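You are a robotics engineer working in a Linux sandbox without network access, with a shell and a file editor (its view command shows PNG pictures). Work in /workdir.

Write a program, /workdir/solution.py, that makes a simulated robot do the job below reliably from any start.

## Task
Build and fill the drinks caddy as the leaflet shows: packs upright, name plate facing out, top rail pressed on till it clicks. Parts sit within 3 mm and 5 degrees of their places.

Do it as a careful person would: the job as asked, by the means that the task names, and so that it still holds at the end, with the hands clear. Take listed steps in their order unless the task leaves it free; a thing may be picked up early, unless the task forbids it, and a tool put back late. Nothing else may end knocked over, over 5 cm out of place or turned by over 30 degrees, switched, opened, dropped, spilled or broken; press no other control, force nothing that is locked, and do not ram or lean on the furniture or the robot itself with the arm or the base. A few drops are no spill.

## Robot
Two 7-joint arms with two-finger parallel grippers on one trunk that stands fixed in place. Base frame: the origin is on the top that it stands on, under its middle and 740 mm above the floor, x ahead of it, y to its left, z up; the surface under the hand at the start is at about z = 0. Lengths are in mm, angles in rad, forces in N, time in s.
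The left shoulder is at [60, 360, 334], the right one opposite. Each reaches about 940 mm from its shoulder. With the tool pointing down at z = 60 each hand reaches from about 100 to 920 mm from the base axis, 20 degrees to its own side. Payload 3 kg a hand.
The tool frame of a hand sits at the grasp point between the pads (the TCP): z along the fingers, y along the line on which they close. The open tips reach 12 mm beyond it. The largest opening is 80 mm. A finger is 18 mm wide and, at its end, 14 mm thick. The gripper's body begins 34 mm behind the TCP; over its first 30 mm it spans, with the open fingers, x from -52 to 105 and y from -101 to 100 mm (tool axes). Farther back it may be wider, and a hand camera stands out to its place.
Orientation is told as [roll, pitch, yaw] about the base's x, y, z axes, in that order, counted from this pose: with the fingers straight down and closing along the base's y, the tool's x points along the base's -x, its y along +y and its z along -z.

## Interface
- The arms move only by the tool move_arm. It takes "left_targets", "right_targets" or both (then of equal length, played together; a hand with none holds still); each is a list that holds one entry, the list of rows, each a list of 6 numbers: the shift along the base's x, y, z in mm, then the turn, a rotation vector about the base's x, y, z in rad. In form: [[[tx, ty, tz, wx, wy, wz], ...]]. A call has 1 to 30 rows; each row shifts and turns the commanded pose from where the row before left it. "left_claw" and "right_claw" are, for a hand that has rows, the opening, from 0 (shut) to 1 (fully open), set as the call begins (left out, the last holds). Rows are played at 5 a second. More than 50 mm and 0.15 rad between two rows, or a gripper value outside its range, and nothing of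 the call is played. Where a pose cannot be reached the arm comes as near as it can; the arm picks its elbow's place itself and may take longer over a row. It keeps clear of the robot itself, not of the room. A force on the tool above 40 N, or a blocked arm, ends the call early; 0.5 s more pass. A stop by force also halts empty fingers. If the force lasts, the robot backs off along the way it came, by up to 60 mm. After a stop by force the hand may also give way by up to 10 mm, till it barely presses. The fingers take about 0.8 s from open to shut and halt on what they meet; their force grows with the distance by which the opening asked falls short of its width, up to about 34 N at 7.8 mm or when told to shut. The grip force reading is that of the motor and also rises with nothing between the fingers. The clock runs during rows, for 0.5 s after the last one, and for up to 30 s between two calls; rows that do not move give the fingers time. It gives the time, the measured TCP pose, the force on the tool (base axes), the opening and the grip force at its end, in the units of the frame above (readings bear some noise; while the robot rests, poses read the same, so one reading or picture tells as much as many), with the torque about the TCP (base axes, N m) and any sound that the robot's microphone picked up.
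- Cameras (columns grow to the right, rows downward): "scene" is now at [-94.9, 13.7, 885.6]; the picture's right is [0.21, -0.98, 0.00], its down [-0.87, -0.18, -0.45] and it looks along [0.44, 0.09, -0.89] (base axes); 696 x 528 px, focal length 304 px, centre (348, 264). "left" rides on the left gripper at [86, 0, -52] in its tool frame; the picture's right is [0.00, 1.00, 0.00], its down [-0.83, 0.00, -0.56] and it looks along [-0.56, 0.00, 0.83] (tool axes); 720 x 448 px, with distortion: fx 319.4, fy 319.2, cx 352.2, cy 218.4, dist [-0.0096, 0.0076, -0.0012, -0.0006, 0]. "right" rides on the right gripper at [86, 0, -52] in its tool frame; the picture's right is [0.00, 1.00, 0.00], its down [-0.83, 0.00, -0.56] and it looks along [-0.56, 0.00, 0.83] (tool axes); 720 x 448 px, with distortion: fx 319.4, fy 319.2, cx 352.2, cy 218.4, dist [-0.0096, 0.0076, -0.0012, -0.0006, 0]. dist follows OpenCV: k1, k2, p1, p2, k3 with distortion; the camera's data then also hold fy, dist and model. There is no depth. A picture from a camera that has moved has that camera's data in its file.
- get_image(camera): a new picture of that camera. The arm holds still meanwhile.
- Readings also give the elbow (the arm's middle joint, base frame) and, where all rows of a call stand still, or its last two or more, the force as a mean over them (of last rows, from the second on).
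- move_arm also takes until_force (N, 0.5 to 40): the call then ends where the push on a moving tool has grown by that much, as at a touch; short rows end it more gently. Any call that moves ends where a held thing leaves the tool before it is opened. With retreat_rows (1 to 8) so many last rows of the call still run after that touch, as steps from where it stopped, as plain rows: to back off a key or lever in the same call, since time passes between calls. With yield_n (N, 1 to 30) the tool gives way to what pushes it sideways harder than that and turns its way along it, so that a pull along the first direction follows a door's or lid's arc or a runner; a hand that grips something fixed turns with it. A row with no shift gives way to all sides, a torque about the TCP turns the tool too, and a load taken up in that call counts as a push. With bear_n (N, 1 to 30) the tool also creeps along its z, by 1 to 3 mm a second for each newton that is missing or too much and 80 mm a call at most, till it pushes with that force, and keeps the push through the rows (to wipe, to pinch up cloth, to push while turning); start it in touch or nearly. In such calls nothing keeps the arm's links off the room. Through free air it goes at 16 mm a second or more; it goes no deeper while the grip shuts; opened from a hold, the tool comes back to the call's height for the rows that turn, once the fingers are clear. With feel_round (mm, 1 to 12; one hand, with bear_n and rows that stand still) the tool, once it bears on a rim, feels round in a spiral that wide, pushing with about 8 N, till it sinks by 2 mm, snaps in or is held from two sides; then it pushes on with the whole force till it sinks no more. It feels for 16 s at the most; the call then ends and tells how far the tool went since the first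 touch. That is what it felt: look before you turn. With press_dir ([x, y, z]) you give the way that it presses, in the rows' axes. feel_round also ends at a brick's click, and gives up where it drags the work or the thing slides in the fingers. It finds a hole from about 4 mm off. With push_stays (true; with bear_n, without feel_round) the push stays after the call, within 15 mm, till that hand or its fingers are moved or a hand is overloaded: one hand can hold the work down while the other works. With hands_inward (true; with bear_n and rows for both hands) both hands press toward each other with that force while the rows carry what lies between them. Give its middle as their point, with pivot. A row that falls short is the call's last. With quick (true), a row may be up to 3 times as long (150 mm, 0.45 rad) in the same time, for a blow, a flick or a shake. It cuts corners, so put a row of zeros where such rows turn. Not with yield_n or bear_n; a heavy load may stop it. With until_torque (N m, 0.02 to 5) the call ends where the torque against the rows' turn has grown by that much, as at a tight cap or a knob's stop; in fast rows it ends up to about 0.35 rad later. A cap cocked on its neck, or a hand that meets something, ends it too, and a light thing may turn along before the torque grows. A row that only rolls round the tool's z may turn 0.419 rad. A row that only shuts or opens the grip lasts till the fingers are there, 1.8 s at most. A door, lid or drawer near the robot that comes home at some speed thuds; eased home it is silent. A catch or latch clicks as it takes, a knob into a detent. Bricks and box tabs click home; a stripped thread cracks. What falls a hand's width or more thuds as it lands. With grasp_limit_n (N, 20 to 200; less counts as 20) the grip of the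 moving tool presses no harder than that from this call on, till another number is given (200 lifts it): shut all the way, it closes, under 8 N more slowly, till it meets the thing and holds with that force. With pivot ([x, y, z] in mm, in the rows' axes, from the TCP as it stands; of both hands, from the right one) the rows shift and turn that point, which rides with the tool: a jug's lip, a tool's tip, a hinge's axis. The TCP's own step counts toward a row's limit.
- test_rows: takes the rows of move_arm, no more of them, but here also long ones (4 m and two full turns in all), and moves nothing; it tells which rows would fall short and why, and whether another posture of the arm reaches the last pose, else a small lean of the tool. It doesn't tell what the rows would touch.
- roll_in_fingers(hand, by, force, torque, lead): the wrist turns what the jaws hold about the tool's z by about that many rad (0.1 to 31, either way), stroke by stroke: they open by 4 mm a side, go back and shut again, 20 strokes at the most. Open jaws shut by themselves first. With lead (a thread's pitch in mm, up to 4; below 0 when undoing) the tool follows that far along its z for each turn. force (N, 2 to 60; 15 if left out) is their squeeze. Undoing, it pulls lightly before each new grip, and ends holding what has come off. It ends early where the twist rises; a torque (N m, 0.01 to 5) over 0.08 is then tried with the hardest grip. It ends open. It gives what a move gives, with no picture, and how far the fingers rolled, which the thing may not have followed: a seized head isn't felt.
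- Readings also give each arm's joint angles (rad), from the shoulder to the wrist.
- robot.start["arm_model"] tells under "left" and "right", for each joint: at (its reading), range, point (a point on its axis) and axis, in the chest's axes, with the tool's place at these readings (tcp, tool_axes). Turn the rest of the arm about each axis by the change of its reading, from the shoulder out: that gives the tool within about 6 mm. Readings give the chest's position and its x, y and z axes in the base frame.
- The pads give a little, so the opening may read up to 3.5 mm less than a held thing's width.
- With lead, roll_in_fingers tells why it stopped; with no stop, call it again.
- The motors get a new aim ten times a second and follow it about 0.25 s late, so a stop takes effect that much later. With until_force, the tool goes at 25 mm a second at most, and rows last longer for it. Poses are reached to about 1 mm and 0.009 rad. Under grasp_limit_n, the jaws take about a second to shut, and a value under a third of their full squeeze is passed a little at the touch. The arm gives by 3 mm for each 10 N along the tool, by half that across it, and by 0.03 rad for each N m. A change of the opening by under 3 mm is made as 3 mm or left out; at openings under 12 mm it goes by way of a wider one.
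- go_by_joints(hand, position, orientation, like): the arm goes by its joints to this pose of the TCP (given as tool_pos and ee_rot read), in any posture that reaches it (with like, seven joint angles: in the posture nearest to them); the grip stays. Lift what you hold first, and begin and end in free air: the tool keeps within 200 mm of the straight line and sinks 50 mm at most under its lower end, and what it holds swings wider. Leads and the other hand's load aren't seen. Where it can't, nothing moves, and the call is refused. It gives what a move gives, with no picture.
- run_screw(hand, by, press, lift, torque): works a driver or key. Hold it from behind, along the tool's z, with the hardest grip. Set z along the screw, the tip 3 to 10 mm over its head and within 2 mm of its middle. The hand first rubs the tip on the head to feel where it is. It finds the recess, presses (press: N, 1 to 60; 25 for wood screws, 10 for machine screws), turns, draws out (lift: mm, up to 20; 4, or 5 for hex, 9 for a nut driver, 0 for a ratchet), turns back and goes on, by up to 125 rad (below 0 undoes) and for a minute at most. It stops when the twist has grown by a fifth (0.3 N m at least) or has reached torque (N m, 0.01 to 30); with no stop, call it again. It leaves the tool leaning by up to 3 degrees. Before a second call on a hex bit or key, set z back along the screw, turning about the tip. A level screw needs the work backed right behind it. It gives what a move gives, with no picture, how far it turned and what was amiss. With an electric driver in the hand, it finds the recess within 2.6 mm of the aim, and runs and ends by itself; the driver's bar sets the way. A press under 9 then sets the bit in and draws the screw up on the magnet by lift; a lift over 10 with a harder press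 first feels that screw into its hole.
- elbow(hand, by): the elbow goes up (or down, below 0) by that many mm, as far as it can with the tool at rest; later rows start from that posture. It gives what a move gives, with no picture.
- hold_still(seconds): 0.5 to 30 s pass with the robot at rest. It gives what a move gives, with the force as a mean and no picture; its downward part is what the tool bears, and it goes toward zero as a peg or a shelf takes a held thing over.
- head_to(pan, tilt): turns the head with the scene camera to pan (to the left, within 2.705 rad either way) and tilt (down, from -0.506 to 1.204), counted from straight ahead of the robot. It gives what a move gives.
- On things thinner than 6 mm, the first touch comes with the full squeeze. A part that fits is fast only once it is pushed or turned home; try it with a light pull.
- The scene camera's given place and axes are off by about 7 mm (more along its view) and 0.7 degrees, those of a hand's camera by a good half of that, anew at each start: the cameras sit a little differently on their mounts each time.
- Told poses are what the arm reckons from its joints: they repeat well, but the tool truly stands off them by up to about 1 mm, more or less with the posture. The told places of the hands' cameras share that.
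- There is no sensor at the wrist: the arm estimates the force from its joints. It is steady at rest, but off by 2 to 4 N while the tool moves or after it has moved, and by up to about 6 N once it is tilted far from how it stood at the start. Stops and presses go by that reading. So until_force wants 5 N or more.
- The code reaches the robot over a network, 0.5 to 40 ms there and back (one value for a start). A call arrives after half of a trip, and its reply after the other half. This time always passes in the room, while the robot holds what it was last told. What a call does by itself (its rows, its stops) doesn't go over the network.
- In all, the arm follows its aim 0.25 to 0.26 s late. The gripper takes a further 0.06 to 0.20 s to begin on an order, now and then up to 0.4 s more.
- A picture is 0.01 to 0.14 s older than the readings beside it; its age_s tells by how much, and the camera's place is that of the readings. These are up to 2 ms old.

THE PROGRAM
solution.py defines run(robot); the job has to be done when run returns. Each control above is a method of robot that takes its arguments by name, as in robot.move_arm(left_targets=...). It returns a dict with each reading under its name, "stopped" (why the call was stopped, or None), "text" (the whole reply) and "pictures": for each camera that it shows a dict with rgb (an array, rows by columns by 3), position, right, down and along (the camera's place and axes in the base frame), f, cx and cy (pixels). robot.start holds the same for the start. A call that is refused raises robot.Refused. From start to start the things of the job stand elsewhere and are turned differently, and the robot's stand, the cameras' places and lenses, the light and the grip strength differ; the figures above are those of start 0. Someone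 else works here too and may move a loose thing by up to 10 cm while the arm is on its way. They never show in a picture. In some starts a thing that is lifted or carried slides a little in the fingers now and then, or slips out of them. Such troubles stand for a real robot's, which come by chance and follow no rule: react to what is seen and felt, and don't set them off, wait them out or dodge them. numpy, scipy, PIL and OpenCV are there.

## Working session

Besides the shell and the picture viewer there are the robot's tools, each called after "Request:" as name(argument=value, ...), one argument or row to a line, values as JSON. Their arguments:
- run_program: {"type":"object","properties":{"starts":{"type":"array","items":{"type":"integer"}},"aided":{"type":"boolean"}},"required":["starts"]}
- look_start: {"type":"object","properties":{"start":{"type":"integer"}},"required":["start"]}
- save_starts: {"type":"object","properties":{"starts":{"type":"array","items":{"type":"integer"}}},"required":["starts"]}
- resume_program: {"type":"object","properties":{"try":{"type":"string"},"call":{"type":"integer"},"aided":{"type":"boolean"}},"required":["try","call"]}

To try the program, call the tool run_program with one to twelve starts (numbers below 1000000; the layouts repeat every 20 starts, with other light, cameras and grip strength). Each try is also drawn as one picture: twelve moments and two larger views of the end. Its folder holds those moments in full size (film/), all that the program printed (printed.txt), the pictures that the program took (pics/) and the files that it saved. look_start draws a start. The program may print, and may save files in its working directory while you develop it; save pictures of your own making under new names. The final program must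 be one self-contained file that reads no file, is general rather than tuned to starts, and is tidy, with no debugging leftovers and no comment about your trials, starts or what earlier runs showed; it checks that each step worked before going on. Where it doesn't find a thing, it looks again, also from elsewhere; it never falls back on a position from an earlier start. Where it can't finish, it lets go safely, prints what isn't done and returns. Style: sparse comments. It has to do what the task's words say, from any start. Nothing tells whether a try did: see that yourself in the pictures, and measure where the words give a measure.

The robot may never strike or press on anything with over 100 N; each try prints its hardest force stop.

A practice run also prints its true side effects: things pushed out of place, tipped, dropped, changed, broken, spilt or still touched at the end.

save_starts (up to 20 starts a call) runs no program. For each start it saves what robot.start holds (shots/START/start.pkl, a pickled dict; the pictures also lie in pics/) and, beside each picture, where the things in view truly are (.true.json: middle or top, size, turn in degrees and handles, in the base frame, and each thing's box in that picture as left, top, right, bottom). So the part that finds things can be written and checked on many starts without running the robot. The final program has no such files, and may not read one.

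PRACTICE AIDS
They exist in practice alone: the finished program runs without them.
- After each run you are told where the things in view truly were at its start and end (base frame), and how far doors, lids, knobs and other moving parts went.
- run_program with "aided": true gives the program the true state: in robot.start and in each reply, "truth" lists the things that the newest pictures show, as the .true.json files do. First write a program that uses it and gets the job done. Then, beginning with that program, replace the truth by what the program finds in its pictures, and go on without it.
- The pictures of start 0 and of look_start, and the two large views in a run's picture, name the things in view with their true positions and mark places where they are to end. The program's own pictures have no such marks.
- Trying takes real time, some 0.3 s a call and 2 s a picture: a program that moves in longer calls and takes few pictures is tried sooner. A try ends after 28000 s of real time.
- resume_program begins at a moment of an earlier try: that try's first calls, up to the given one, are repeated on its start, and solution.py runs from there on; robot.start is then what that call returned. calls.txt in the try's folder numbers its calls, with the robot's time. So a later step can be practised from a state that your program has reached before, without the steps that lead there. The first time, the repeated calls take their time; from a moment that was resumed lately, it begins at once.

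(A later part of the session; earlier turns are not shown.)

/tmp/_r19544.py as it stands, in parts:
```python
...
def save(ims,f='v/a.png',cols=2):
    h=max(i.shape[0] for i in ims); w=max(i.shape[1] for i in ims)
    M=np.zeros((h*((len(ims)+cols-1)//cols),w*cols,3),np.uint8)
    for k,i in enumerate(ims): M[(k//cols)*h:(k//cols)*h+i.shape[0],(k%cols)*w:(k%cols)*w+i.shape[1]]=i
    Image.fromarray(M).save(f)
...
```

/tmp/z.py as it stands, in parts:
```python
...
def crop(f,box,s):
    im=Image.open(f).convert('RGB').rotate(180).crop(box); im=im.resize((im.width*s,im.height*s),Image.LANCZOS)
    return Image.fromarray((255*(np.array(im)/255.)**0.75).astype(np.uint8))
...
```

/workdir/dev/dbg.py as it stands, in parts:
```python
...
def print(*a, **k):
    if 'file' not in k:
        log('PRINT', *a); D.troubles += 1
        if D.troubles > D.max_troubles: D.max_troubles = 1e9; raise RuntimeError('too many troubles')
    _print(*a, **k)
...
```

View /tmp/ends.png

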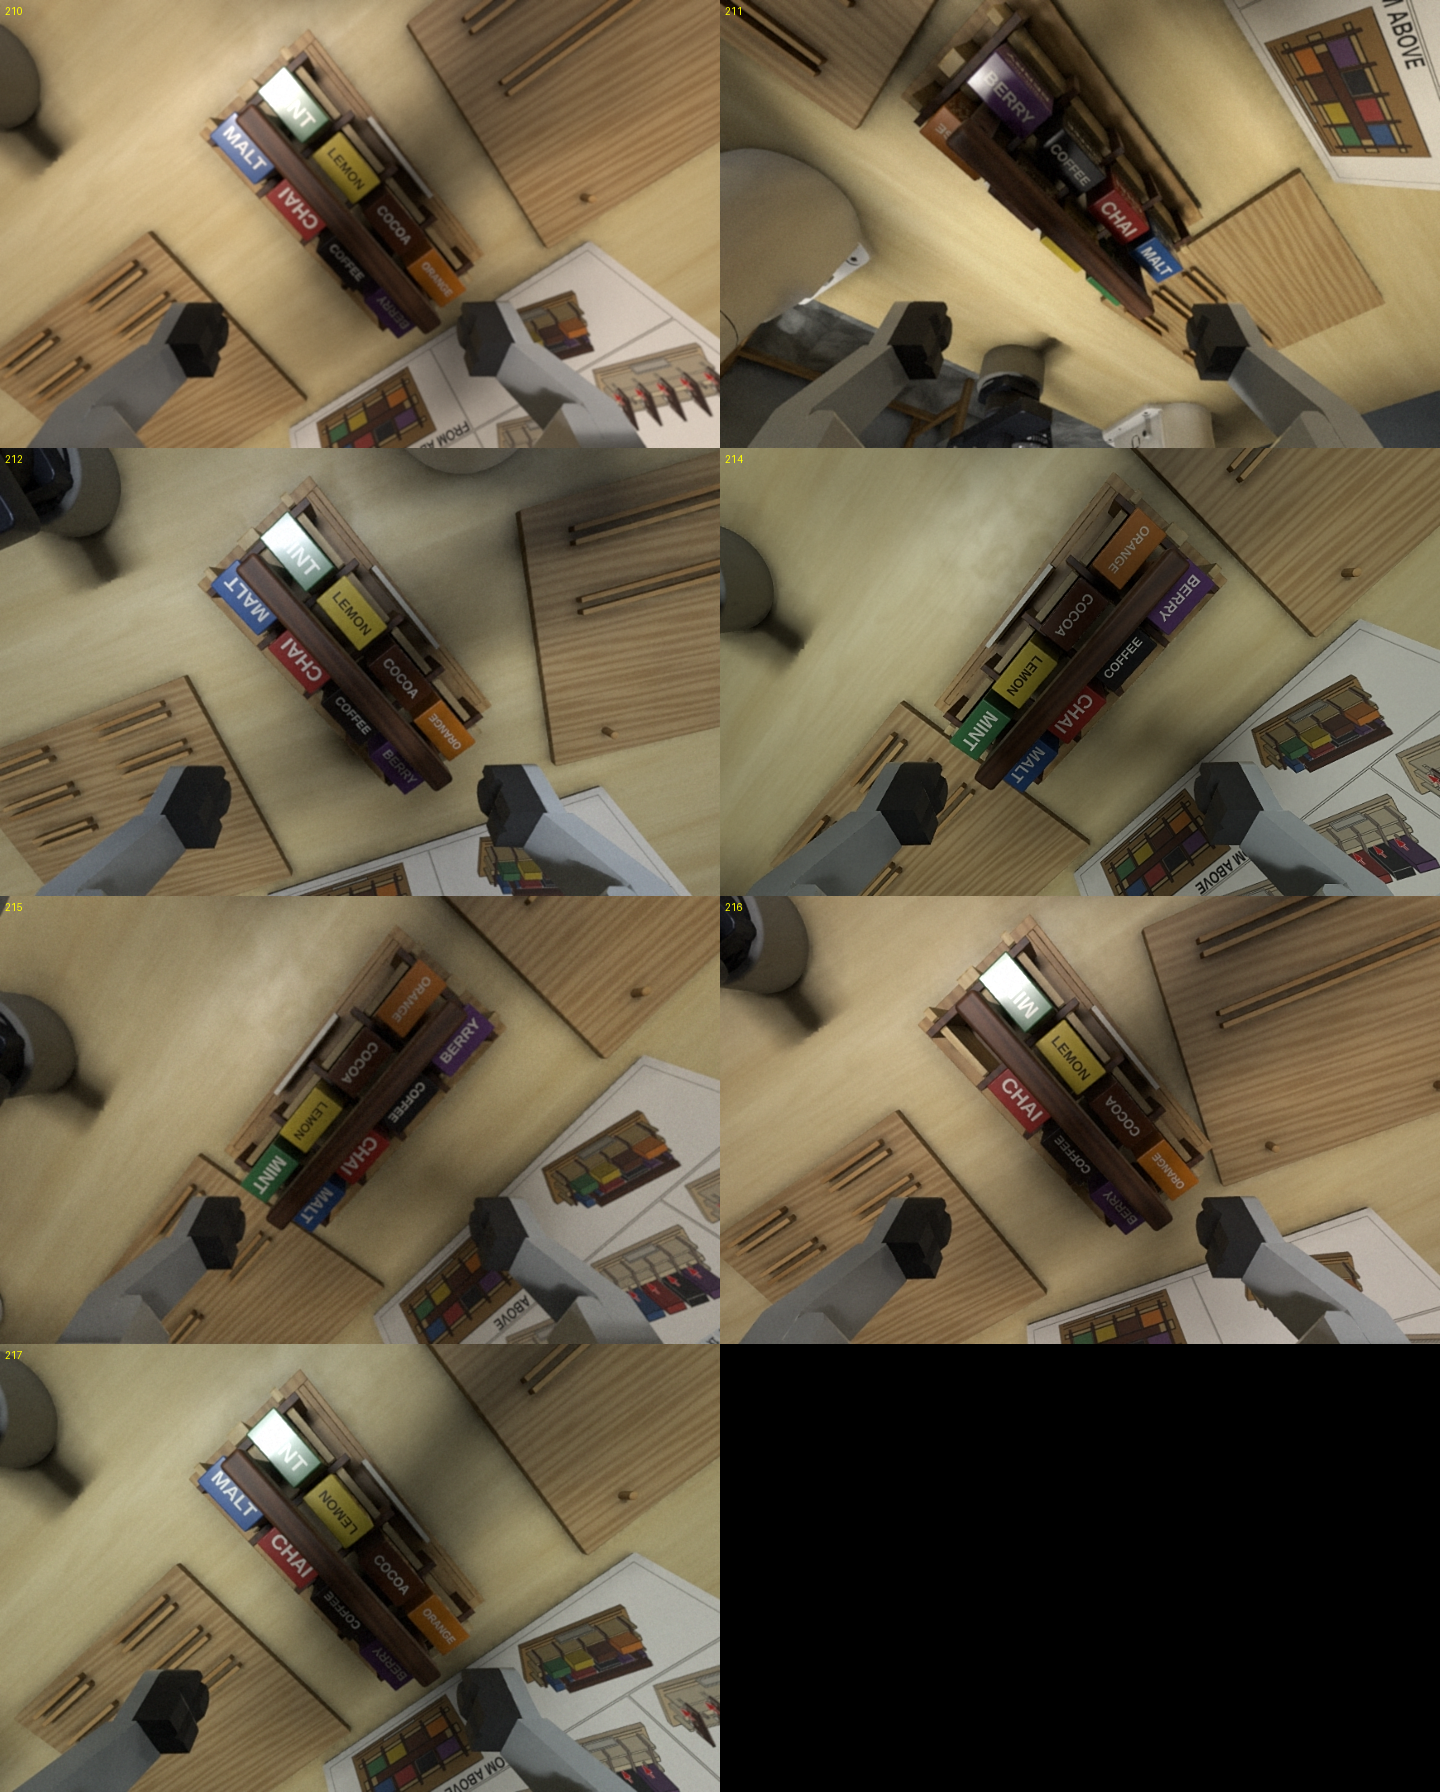

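View /tmp/tray216.png

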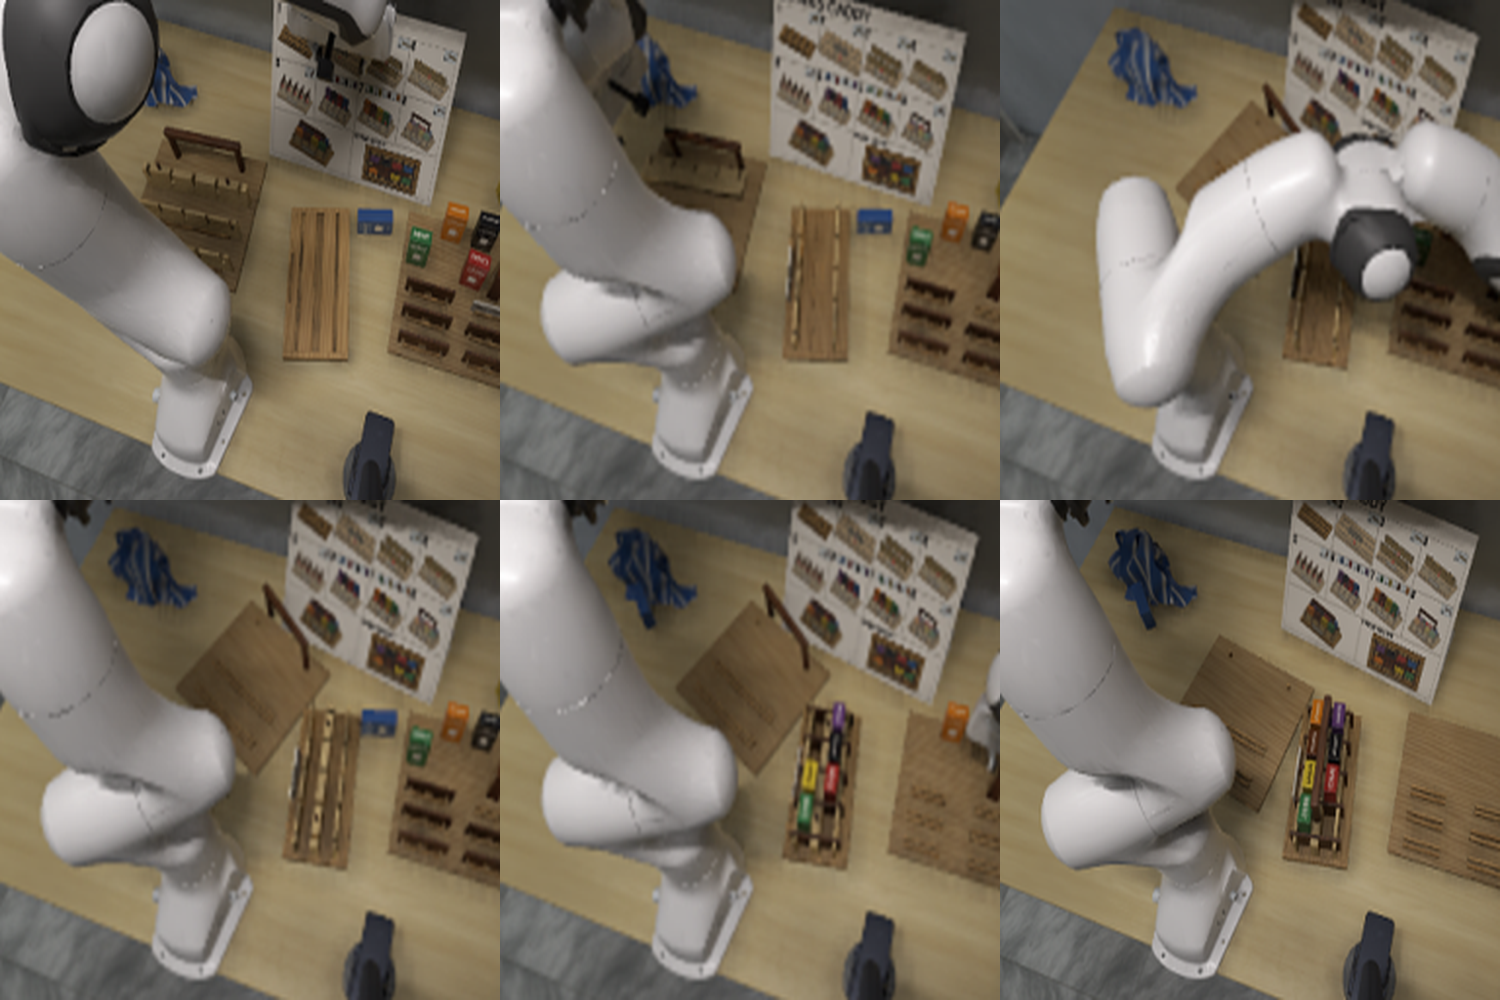

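```bash
cd /workdir; python3 - <<'E'
import glob
from PIL import Image
a=Image.open('runs/035_start216/film/11_1697s.png').convert('RGB'); w,h=a.size
b=Image.open('runs/035_start216/film/00_0s.png').convert('RGB')
c=Image.open(sorted(glob.glob('runs/035_start211/film/*.png'))[-1]).convert('RGB')
d=Image.open(sorted(glob.glob('runs/035_start211/pics/*.png'))[-1]).convert('RGB')
W=Image.new('RGB',(1400,1300))
W.paste(a.crop((int(w*.27),int(h*.25),int(w*.41),int(h*.41))).resize((700,600),Image.LANCZOS),(0,0))
W.paste(a.crop((int(w*.36),int(h*.40),int(w*.58),int(h*.65))).resize((700,600),Image.LANCZOS),(700,0))
W.paste(c.crop((int(w*.32),int(h*.35),int(w*.62),int(h*.72))).resize((700,700),Image.LANCZOS),(0,600))
W.paste(d.crop((160,0,520,360)).resize((700,700),Image.LANCZOS),(700,600))
W.save('/tmp/z.png')
E
sed -n 2215,2450p solution.py
```

```text
                grip = self.ready(thing, self.goals(homes), LOOSE_AT[thing.shape])
                home = min(homes, key=lambda home: norm(gap(self.base.T @ home, grip.goal)[3:]))
                return self.insert(grip.arm, home)
            except Trouble as trouble:
                if not self.holder(thing) or self.now() > self.since + PATIENCE:
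                    raise
                print("Trying again:", trouble)
        raise Trouble("the %s would not go in" % thing.name)

    def aim(self, arm, home, trusting=False):
        """Hovers over the place and measures base and load in the same picture."""
        self.right_tipped()
        shape, before = arm.held.shape, self.base.T
        self.travel(arm, shifted(before @ home, EZ * AIMING_HEIGHTS[shape][0]) @ arm.grasp)
        view = arm.look()
        if self.has_slid(arm, 0.6, view):
            raise Trouble("it may have slid in the fingers")
        seen = self.spot([view], self.base)
        self.note_leans([view], [SIDE] * (shape is DIVIDER))
        if any(thing.tipped for thing in self.things) or not (seen or trusting):
            self.park(arm)
            if not seen:
                self.find_again(self.base)
            if trusting or norm(gap(before, self.base.T) * (1, 1, 1, 0, 0, 130)) > 4:
                raise Trouble("the caddy is not as it was")
            return self.aim(arm, home, True)
        for height in AIMING_HEIGHTS[shape][1:]:
            if arm.follow(line(arm.aim, shifted(self.base.T @ home, EZ * height) @ arm.grasp, 5, 0.03), rest=2, until_force=10):
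                self.withdraw(arm)
                raise Trouble("something is in its way")
            view = arm.look()
            self.feel_grasp(arm, view)
            self.spot([view], self.base, 1.2)

    def review(self):
        """Looks all round the caddy for parts that have been tipped."""
        views = self.look_round(self.watcher(self.base.middle), self.base.middle, 4)
        self.spot(views, self.base)
        self.note_leans(views)

    def right_tipped(self):
        """Stands tipped parts upright again by drawing their tops across with the fingertips."""
        for thing in self.things * 3:
            if thing.tipped:
                for arm in self.arms.values():
                    if arm.held and arm.side not in self.parked:
                        self.park(arm)
                tops = np.array([(x, 0, thing.shape.hi[2]) for x in (-28, 28)])
                move = (apply(upright(thing.T), tops[0]) - apply(thing.T, tops[0])) * (1, 1, 0)
                arm, T = self.fingertip(thing, apply(thing.T, tops), [-2 * EZ, move - 2 * EZ])
                if arm:
                    self.stroke(arm, T, move)
                    thing.home, thing.T = upright(thing.home), upright(thing.T)
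                    self.review()
        for thing in self.things:
            if thing.tipped:
                print("The %s still leans." % thing.name)
                thing.home, thing.T = upright(thing.home), upright(thing.T)

    def align(self, arm, target, point, tolerance):
        """Brings a point of the load to where the target would put it. The joints stick, so each try comes from one side."""
        run_up = np.r_[2.5 * np.cross(EZ, arm.outward(target)) + 7 * EZ, 0, 0, 0.02]
        step = gap(arm.aim, target)
        for _ in range(5):
            arm.rows([step + run_up, STILL, -run_up * (1, 1, 0.4, 1, 1, 1), -run_up * (0, 0, 0.6, 0, 0, 0), STILL])
            turn = gap(arm.T, target)[5]
            error = apply(target, point) - apply(arm.T, point)
            if norm(error[:2]) < tolerance and abs(turn) < tolerance / 70:
                break
            step = np.r_[error - np.cross(EZ * turn, arm.T[:3, :3] @ point), 0, 0, turn]

    def creep(self, arm, poses, force):
        """Goes on from where the tool is as the poses go on from the first, slowly where they lie close."""
        way = poses[:1] + [T for a, b in zip(poses, poses[1:]) for T in line(a, b, 5 if norm(gap(a, b)[:3]) > 14 else 1.8, 0.02)]
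        return arm.rows([gap(a, b) for a, b in zip(way, way[1:])], until_force=force)

    def approach(self, arm, target, point, tolerance):
        above = shifted(target, EZ * 7)
        if arm.aim[2, 3] > above[2, 3] and arm.follow(line(arm.aim, above, 5, 0.03), until_force=10):
            self.withdraw(arm)
            raise Trouble("something is in its way")
        self.align(arm, target, apply(inv(arm.grasp), point), tolerance)

    def height(self, arm, goal, point=(0, 0, 0)):
        return apply(inv(goal) @ arm.T @ inv(arm.grasp), point)[2]

    def tip_in(self, arm, goal):
        """Sets one end of a wall into its groove, pushes it to the groove's end and lowers the rest."""
        length = 2 * arm.held.shape.hi[0]
        lead = np.sign(arm.grasp[0, 3] + 30 * arm.grasp[0, 0])
        corner = EX * lead * length / 2

        def tipped(ahead, aside, z, rise):
            return goal @ pose(corner + (lead * ahead, aside, z), rot(EY * lead * rise / length)) @ pose(-corner) @ arm.grasp

        for aside in (0, 0.8, -0.8, 1.6, -1.6):
            self.approach(arm, tipped(-3, aside, GROOVE_DEPTH + 4, 11), corner, 0.35)
            self.creep(arm, [tipped(-3, aside, z, 11) for z in (GROOVE_DEPTH + 4, 4, -4)], 7)
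            if self.height(arm, goal, corner) < GROOVE_DEPTH / 2:
                break
        else:
            return
        self.creep(arm, [tipped(ahead, 0, z, rise) for ahead, z, rise in
                         ((-3, 0, 11), (-2, 2.5, 11), (1.5, 2.5, 9), (2.2, 2.5, 6), (2.9, 2.5, 3), (3.2, 2, 0), (3.2, -4, 0))], 14)

    def lowest(self, arm, goal):
        """How far down the load can come before the hand meets something."""
        obstacles = self.obstacles()
        return next(z for z in np.r_[-3:60:0.5]
                    if z > 59 or separation(hand(shifted(goal, EZ * max(z, 0)) @ arm.grasp, arm.opening), obstacles, 1) > 0.3)

    def rock(self, arm, across):
        """Bears lightly on the bevels of the notches and moves to and fro, which lines up the walls."""
        strokes = ((0, 1.5), (1.7, 0.2), (-3.4, 0.2), (4.2, 0.3), (-5, 0.3), (2.5, 0.5))
        rows = [np.r_[(across * aside - EZ * down) / 2, 0, 0, 0] for aside, down in strokes for _ in range(2)]
        arm.rows(rows + [STILL], until_force=22)

    def slide_in(self, arm, goal):
        """Lowers the load straight into its place; where it lands on a rim, tries a little to the sides."""
        shape = arm.held.shape
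        heights = np.maximum(STRAIGHT_IN[shape], self.lowest(arm, goal))
        depthwise = (goal @ arm.grasp)[:3, 0] * (1, 1, 0)
        depthwise /= norm(depthwise)

        def descend(aside, heights):
            stopped = self.creep(arm, [shifted(goal, EZ * z + aside) @ arm.grasp for z in heights], 12)
            return not stopped or self.height(arm, goal) < max(heights[-1], 0) + 2.5

        for aside in np.outer(SIDE_STEPS[shape], depthwise):
            start = shifted(goal, EZ * heights[0] + aside) @ arm.grasp
            self.approach(arm, start, np.zeros(3), 0.6 if shape is PACK else 0.4)
            if descend(aside, heights):
                return
            if shape is DIVIDER and self.height(arm, goal) < NOTCH_DEPTH - BEVEL:
                self.rock(arm, goal[:3, 1])
                high = self.height(arm, goal)
                if descend(aside, [high, *heights[heights < high], heights[-1]]):
                    return
            high = self.height(arm, goal)
            if high < LOOSE_AT[shape] + 1:
                return
            arm.shift(EZ * (heights[0] - high), 8, rest=1)

    def insert(self, arm, home):
        thing, shape = arm.held, arm.held.shape
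        self.aim(arm, home)
        goal = self.base.T @ home
        if shape in STRAIGHT_IN:
            self.slide_in(arm, goal)
        else:
            self.tip_in(arm, goal)
        if shape is RAIL:
            self.press(arm, goal)
        high = self.height(arm, goal)
        if high > LOOSE_AT[shape] + 1:
            arm.shift(EZ * (min(AIMING_HEIGHTS[shape][0], 70) - high), 10)
            raise Trouble("it stopped %.0f mm above its place" % high)
        self.let_go(arm, LET_GO_BY if shape is PACK else 6)
        self.check(arm, thing, home)
        if shape is PLATE:
            self.read_plate(thing)
            if norm(gap(self.base.T @ home, thing.T)[3:]) > 1:
                raise Trouble("the name plate is the wrong way round")
        thing.T, thing.home = self.base.T @ home, home

    def press(self, arm, goal):
        """Pushes the rail home; it has to be heard to click."""
        clicks = arm.clicks
        for force in (33, 38):
            if self.height(arm, goal) < PEG_HEIGHT - 1:
                arm.shift(-EZ * (self.height(arm, goal) + 12), 1.2, until_force=force)
            if arm.clicks > clicks:
                return
        arm.shift(EZ * 40, 10)
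        raise Trouble("it did not click")

    def tamp(self, thing, high):
        """Pushes a part that stands high in its place down with the shut fingers."""
        arm, T = self.fingertip(thing, [top_of(thing)], np.outer((12, -high), EZ))
        if arm:
            self.travel(arm, shifted(T, 12 * EZ), 0)
            arm.shift(-EZ * (high + 16), 2, until_force=12)
            self.withdraw(arm)

    def sits(self, views, thing, home):
        """Tells whether the pictures show the thing in its place; if not, notes where they show it."""
        shape, screens, goal = thing.shape, self.screens(thing), self.base.T @ home
        seated = fit(views, shape, goal, (1.5, 1.5, 1, 0.02, 0.01, 0.02), screens, (3, 2, 1.3, 1))
        other = fit(views, shape, snap(views, shape, shifted(goal, 6 * EZ), (3, 3, 12, 0, 0, 0), screens), ANYHOW, screens)
        score, doubt = (support(views, shape, T, screens, 2) for T in (seated, other))
        error = gap(goal, other)
        near = norm(error[:2]) < 3.5 and abs(error[2]) < 2.2 and norm(error[3:]) < 0.07
        if score > max(SEEN - 0.1, doubt - 0.15) or (near and doubt > SEEN - 0.1):
            reverse = shape is SIDE and right_way_up(views, shape, seated, screens, 0)[2, 2] < 0
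            thing.T = goal @ head_down(shape) if reverse else goal
            return not reverse
        thing.T, thing.lost = other, doubt < SEEN
        return False

    def check(self, arm, thing, home):
        """Looks whether a part sits in its place, a second time from aside before believing that it does not."""
        thing.T = self.base.T @ home
        for attempt in range(3):
            views = [arm.look()] if thing.shape is PACK and not attempt else self.glance(arm, thing)
            self.spot(views, self.base, 3)
            thing.lost = False
            if self.sits(views, thing, home):
                return
            error = gap(self.base.T @ home, thing.T)
            if attempt == 1 and not thing.lost and norm(error[:2]) < 4 and 2 < error[2] < LOOSE_AT[thing.shape] + 2:
                self.tamp(thing, error[2])
                thing.T = self.base.T @ home
        raise Trouble("it does not sit in its place")

    def finish(self):
        try:
            self.empty_hands()
        except Trouble as trouble:
            print(trouble)
        for arm in self.arms.values():
            try:
                if arm.side not in self.parked:
                    self.park(arm)
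            except Trouble as trouble:
                print(trouble)


def run(robot):
    job = Job(robot)
    try:
        job.work()
    except Trouble as trouble:
        print("Giving up:", trouble)
        print("Not done:", ", ".join(name for step in job.todo() for name, _, _ in step))
    finally:
        job.finish()
```

View /tmp/z.png

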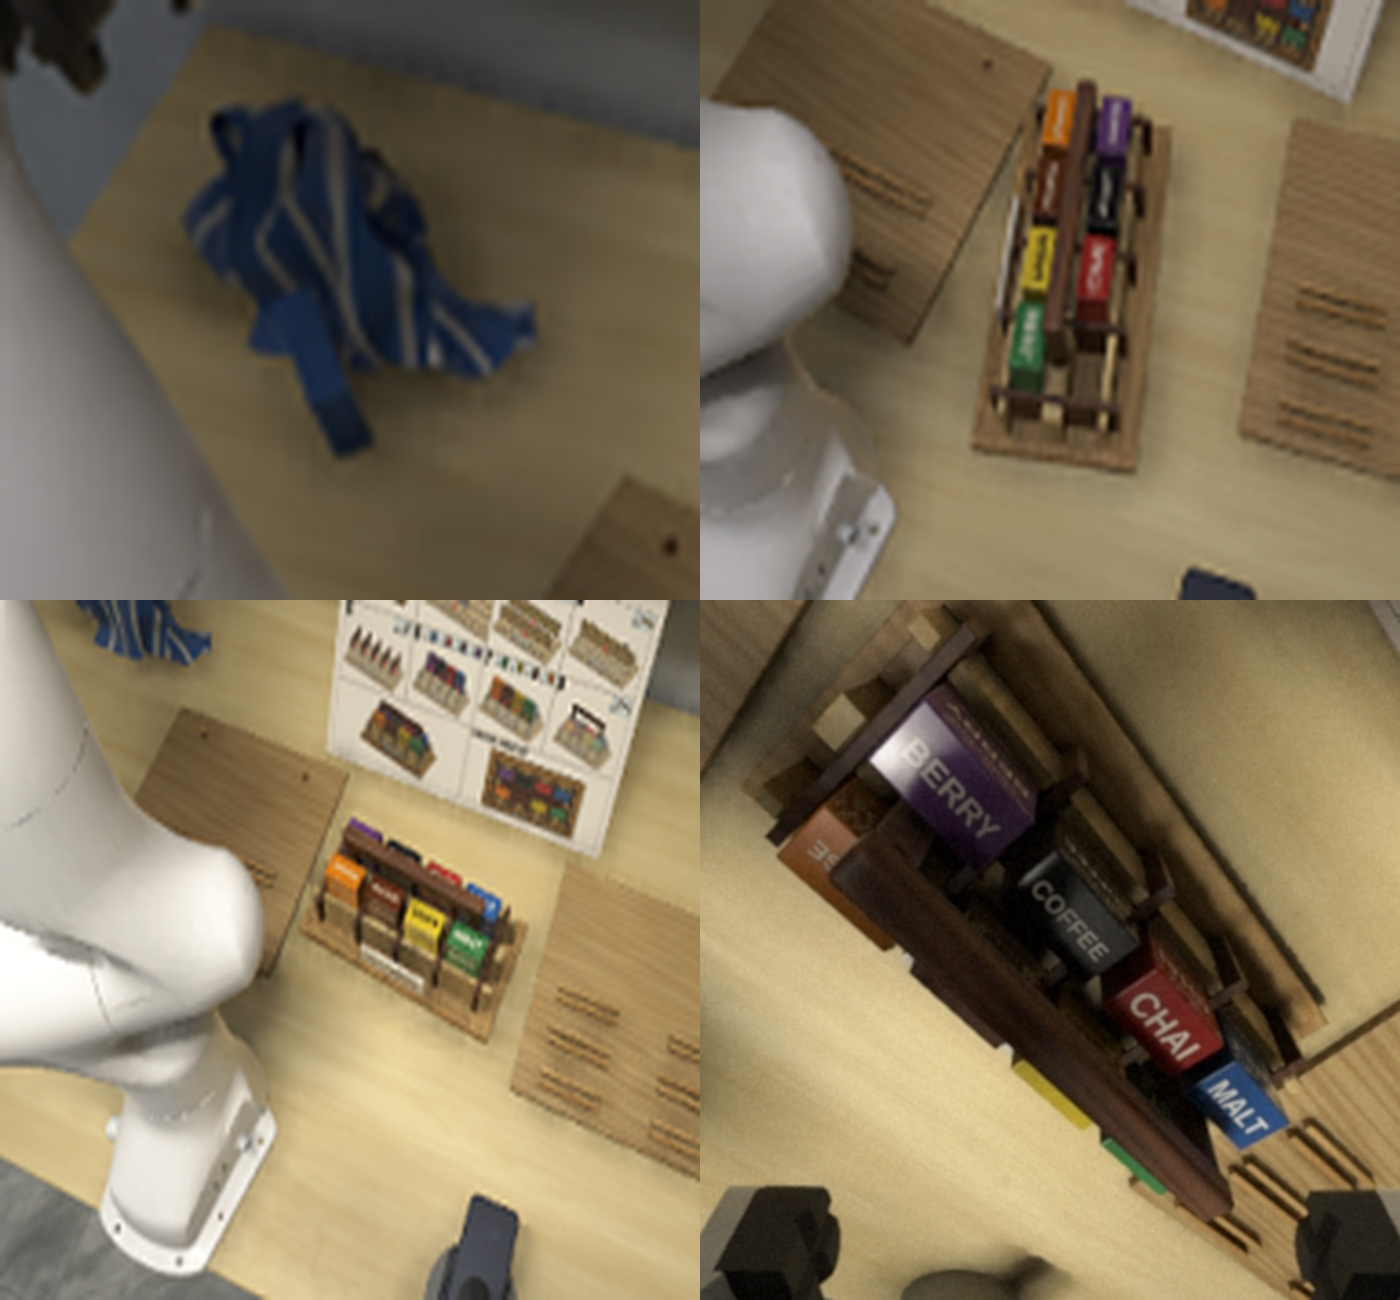

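```bash
cd /workdir; ls dev | tr '\n' ' '; echo; python3 - <<'E'
import glob, json
from PIL import Image, ImageDraw
ps=sorted(glob.glob('runs/035_start216/pics/*.png'))
ps=[p for p in ps if 545<=int(p.split('/')[-1][:3])<=690]
print(len(ps))
ps=ps[:48]
W=Image.new('RGB',(6*320,8*200))
for i,p in enumerate(ps):
    im=Image.open(p).convert('RGB').resize((320,200)); ImageDraw.Draw(im).text((3,3),p.split('/')[-1],fill=(255,255,0)); W.paste(im,((i%6)*320,(i//6)*200))
W.save('/tmp/seq.png')
E
sed -n 2095,2216p solution.py; grep -n "def " solution.py | sed -n '60,220p' | awk '{printf "%s %s; ", $1,$3}'
```

```text
bak cal0.py case.py dbg.py dr.sh drop.py drops.py dry.py dry0.py ds.py dv.py ed.py evb.py evg.py fake.py fr.py k1.py kin0.py lg.sh m1.py m2.py m3.py m4.py md.sh metro.py mk.sh mont.py mot0.py mot1.py multi.py om.py only.py pm.py probe.py r.sh run_survey.py rv.py slip.py slip2.py slip3.py st.py t1.py t2.py t3.py t4.py t5.py t6.py t7.py t8.py t9.py tdrag.py tfall.py tplan.py tseek.py tsurvey.py ttip.py vis0.py 
25
        foot = np.r_[corners.mean(0)[:2], corners[:, 2].min()]
        poses = [flat(*spot[:2], HOVER, yaw) @ shifted(arm.T, -foot) for spot in self.bare_spots(False) for yaw in np.arange(8) * PI / 4]
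        for pose_above in self.usable(arm, poses, 20, 6)[:1] if poses else ():
            self.travel(arm, pose_above)
        arm.shift(-EZ * (arm.T[2, 3] - TIP / 2), 4, until_force=7)
        self.let_go(arm, 20)
        thing.lost = True

    def empty_hands(self):
        for arm in self.arms.values():
            if arm.held:
                try:
                    self.set_down(arm.held, self.spots_for(arm.held.shape))
                except Trouble as trouble:
                    print("Trying again:", trouble)
        for arm in self.arms.values():
            if arm.held:
                self.lay_down(arm)


# ---------------------------------------------------------------- the job

# The heights at which a part that goes straight down changes between creeping and moving freely.
STRAIGHT_IN = {DIVIDER: (50, 43, 26, 19, 4, -3), PACK: (51, 43, 4, -3), RAIL: (40, 33, 18, 10)}
# Where else to try, along the camera's line of sight, in which a picture tells least.
SIDE_STEPS = {DIVIDER: (0, 2, -2), PACK: (0, 2.5, -2.5), RAIL: (0, 1.6, -1.6)}
# The height under which a part has passed all that it can catch on.
LOOSE_AT = {PLATE: 4.5, SIDE: 4.5, MIDDLE: 4.5, DIVIDER: 19.5, PACK: 20, RAIL: 3}
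# Seconds without a part going in, after which the job is given up.
PATIENCE = 900


def either_way(x, y, z, yaw=0.0):
    return [flat(x, y, z, yaw), flat(x, y, z, yaw + PI)]


def steps():
    """The leaflet's steps, each a list of tasks in free order: a name, a shape and the poses on the base that will do."""
    def row(flavours, y):
        return [(name, PACK, either_way(x, y, BASE_TOP)) for name, x in zip(flavours, CELL_X)]

    return [[("name plate", PLATE, [flat(0, PLATE_Y, GROOVE_FLOOR)])],
            [("long side", SIDE, either_way(0, y, GROOVE_FLOOR)) for y in (-SIDE_Y, SIDE_Y)],
            [("middle wall", MIDDLE, either_way(0, 0, GROOVE_FLOOR))],
            [("divider", DIVIDER, either_way(x, 0, BASE_TOP, PI / 2)) for x in NOTCH_X],
            row(BACK_ROW, ROW_Y), row(FRONT_ROW, -ROW_Y),
            [("top rail", RAIL, either_way(0, 0, WALL_TOP))]]


class Job(Handler):
    def todo(self):
        """The steps with the tasks that no part fulfils."""
        taken = [thing.home[:3, 3] for thing in self.things if thing.home is not None]
        left = [[task for task in step if all(norm(task[2][0][:3, 3] - at) > 1 for at in taken)] for step in steps()]
        return [step for step in left if step]

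    def now(self):
        return max(arm.time for arm in self.arms.values())

    def goals(self, homes):
        return [self.base.T @ home for home in homes]

    def easiest(self, tasks):
        """Shares out the parts among the tasks; gives the task with the least in its way, and its part."""
        def distance(task):
            return min(norm((self.goals(task[2])[0][:3, 3] - arm.shoulder)[:2]) for arm in self.arms.values())

        tasks = sorted(tasks, key=distance)
        # Close to a shoulder the hand has to lean over the next cells, so they stay empty till then.
        if tasks[0][1] is PACK and distance(tasks[0]) < 250:
            del tasks[1:]
        things = [thing for thing in self.loose() if any(thing.name == task[0] for task in tasks)]
        cost, blocked = np.full((2, len(tasks), len(things)), 999.0)
        for (i, (name, _, homes)), (j, thing) in itertools.product(enumerate(tasks), enumerate(things)):
            if thing.name == name:
                grip, blocking = self.choose(thing, self.goals(homes))
                cost[i, j] = grip.cost if grip else 99
                stands = thing.T[2, 2] > 0.95
                blocked[i, j] = sum(1 if other.shape is PACK else 9 for other in blocking) if grip else 99 + 9 * stands
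        i, j = min(zip(*linear_sum_assignment(cost ** 2 + 30 * (blocked % 9))), key=lambda pair: blocked[pair])
        return tasks[i], things[j]

    def work(self):
        self.survey()
        setbacks, self.since = 0, self.now()
        while self.todo():
            try:
                self.empty_hands()
                self.find_lost()
                self.right_tipped()
                task, thing = self.easiest(self.todo()[0])
                self.install(thing, task[2])
                setbacks, self.since = 0, self.now()
            except Trouble as trouble:
                setbacks += 1
                if setbacks > 20 or self.now() > self.since + PATIENCE:
                    raise
                print("Trying again:", trouble)

    def install(self, thing, homes):
        """Takes a part and puts it in its place, trying again for as long as it is still in hand."""
        if thing.shape is PLATE:
            self.read_plate(thing)
        for wall in self.loose(MIDDLE) if thing.shape is SIDE else ():
            if overlaps(MIDDLE, wall.T, [(Shape(BASE.boxes + GROW * 30), self.base.T)]):
                self.set_aside(wall)
        if thing.shape is RAIL:
            self.review()
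            self.right_tipped()
        if not self.fetch(thing, lambda: self.goals(homes)):
            if thing.shape is PACK:
                self.set_aside(thing)
            else:
                self.drag(thing, self.goals(homes))
            if not self.fetch(thing, lambda: self.goals(homes)):
                raise Trouble("the %s lay where no grip suited it" % thing.name)
        for attempt in range(6):
            try:
                if attempt:
                    self.inspect(self.holder(thing))
                grip = self.ready(thing, self.goals(homes), LOOSE_AT[thing.shape])
                home = min(homes, key=lambda home: norm(gap(self.base.T @ home, grip.goal)[3:]))
543: match(self,; 554: equations(self,; 565:def shape,; 569:def shape,; 578:def shape,; 603:def shape,; 617:def views,; 639:def width):; 652:def ; 666: __init__(self,; 679: match(self,; 698: peaks(self,; 712:def R=np.eye(3)):; 723:def shape,; 732:def strength,; 745:def strengths,; 763:def poses,; 773:def T,; 777:def T,; 784:def A,; 790:def shape,; 802:def shape,; 816:def screens,; 831:def strength,; 839:def strength):; 847:def strengths):; 866:def region,; 878:def a,; 890:def shape,; 905:def shape,; 911:def shape,; 918:def shape,; 933:def T,; 944:def T,; 957:def T,; 973:def tilt=0.0):; 978:def ; 983: __init__(self,; 1001: read(self,; 1010: call(self,; 1019: recentre(self,; 1024: forward(self,; 1036: solve(self,; 1050: postures(self,; 1072: rows(self,; 1096: follow(self,; 1100: shift(self,; 1104: twisted(self):; 1107: swivel(self,; 1115: take_posture(self,; 1126: bulk(self,; 1135: outward(self,; 1139: arrived(self,; 1143: sweep(self,; 1145: reached(shares):; 1158: viewpoint(self,; 1163: look(self):; 1176: __init__(self,; 1184: other(self,; 1187: obstacles(self,; 1193: clearance(self,; 1200: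 exits(self,; 1207: waypoints(self,; 1223: route(self,; 1230: shortest(self,; 1232: clear(path):; 1254: travel(self,; 1261: go(self,; 1276: straighten(self,; 1289: unfold(self,; 1296: park(self,; 1300: view(self,; 1304: usable(self,; 1310: meeting(self,; 1329: varied(self,; 1340:def y):; 1359: __init__(self,; 1364: screens(self,; 1370: looks_of(self,; 1375: loose(self,; 1379: holder(self,; 1382: watcher(self,; 1387: move_base(self,; 1393: look_round(self,; 1397: glance(self,; 1406: survey(self):; 1421: take_stock(self,; 1439: find_base(self,; 1441: merit(T):; 1456: find_leaflet(self,; 1464: name_packs(self,; 1481: spot(self,; 1496: note_leans(self,; 1509: find_lost(self):; 1514: find_again(self,; 1537: note_uprooted(self,; 1546: seek_base(self,; 1556: seek(self,; 1578: read_plate(self,; 1580: merit(T,; 1610: trays(self):; 1619: bare_spots(self,; 1645:def ; 1652:def up):; 1678:def ; 1684:def ; 1690:def ; 1707:def shape,; 1711:def poses,; 1717:def limit=30):; 1721:def others):; 1733: parts(self):; 1736: movable(self,; 1741: picks(self,; 1743: room(grip):; 1761: deliveries(self,; 1770: least_blocked(self,; 1794: last_grips(self,; 1800: free_last_grips(self,; 1803: relays(self,; 1808: choose(self,; 1834: fetch(self,; 1847: take(self,; 1863: fingertip(self,; 1878: stroke(self,; 1886: shove(self,; 1895: settled(self,; 1903: ways_to_slide(self,; 1923: helps(self,; 1933: drag(self,; 1949: close_on(self,; 1970: withdraw(self,; 1973: let_go(self,; 1979: feel_grasp(self,; 1991: has_slid(self,; 1996: inspect(self,; 2021: passing(self,; 2033: hand_over(self,; 2050: ready(self,; 2060: spots_for(self,; 2068: set_aside(self,; 2075: set_down(self,; 2091: lay_down(self,; 2103: empty_hands(self):; 2127:def y,; 2131:def ; 2133: row(flavours,; 2145: todo(self):; 2151: now(self):; 2154: goals(self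,; 2157: easiest(self,; 2159: distance(task):; 2177: work(self):; 2194: install(self,; 2224: aim(self,; 2249: review(self):; 2255: right_tipped(self):; 2274: align(self,; 2286: creep(self,; 2291: approach(self,; 2298: height(self,; 
```

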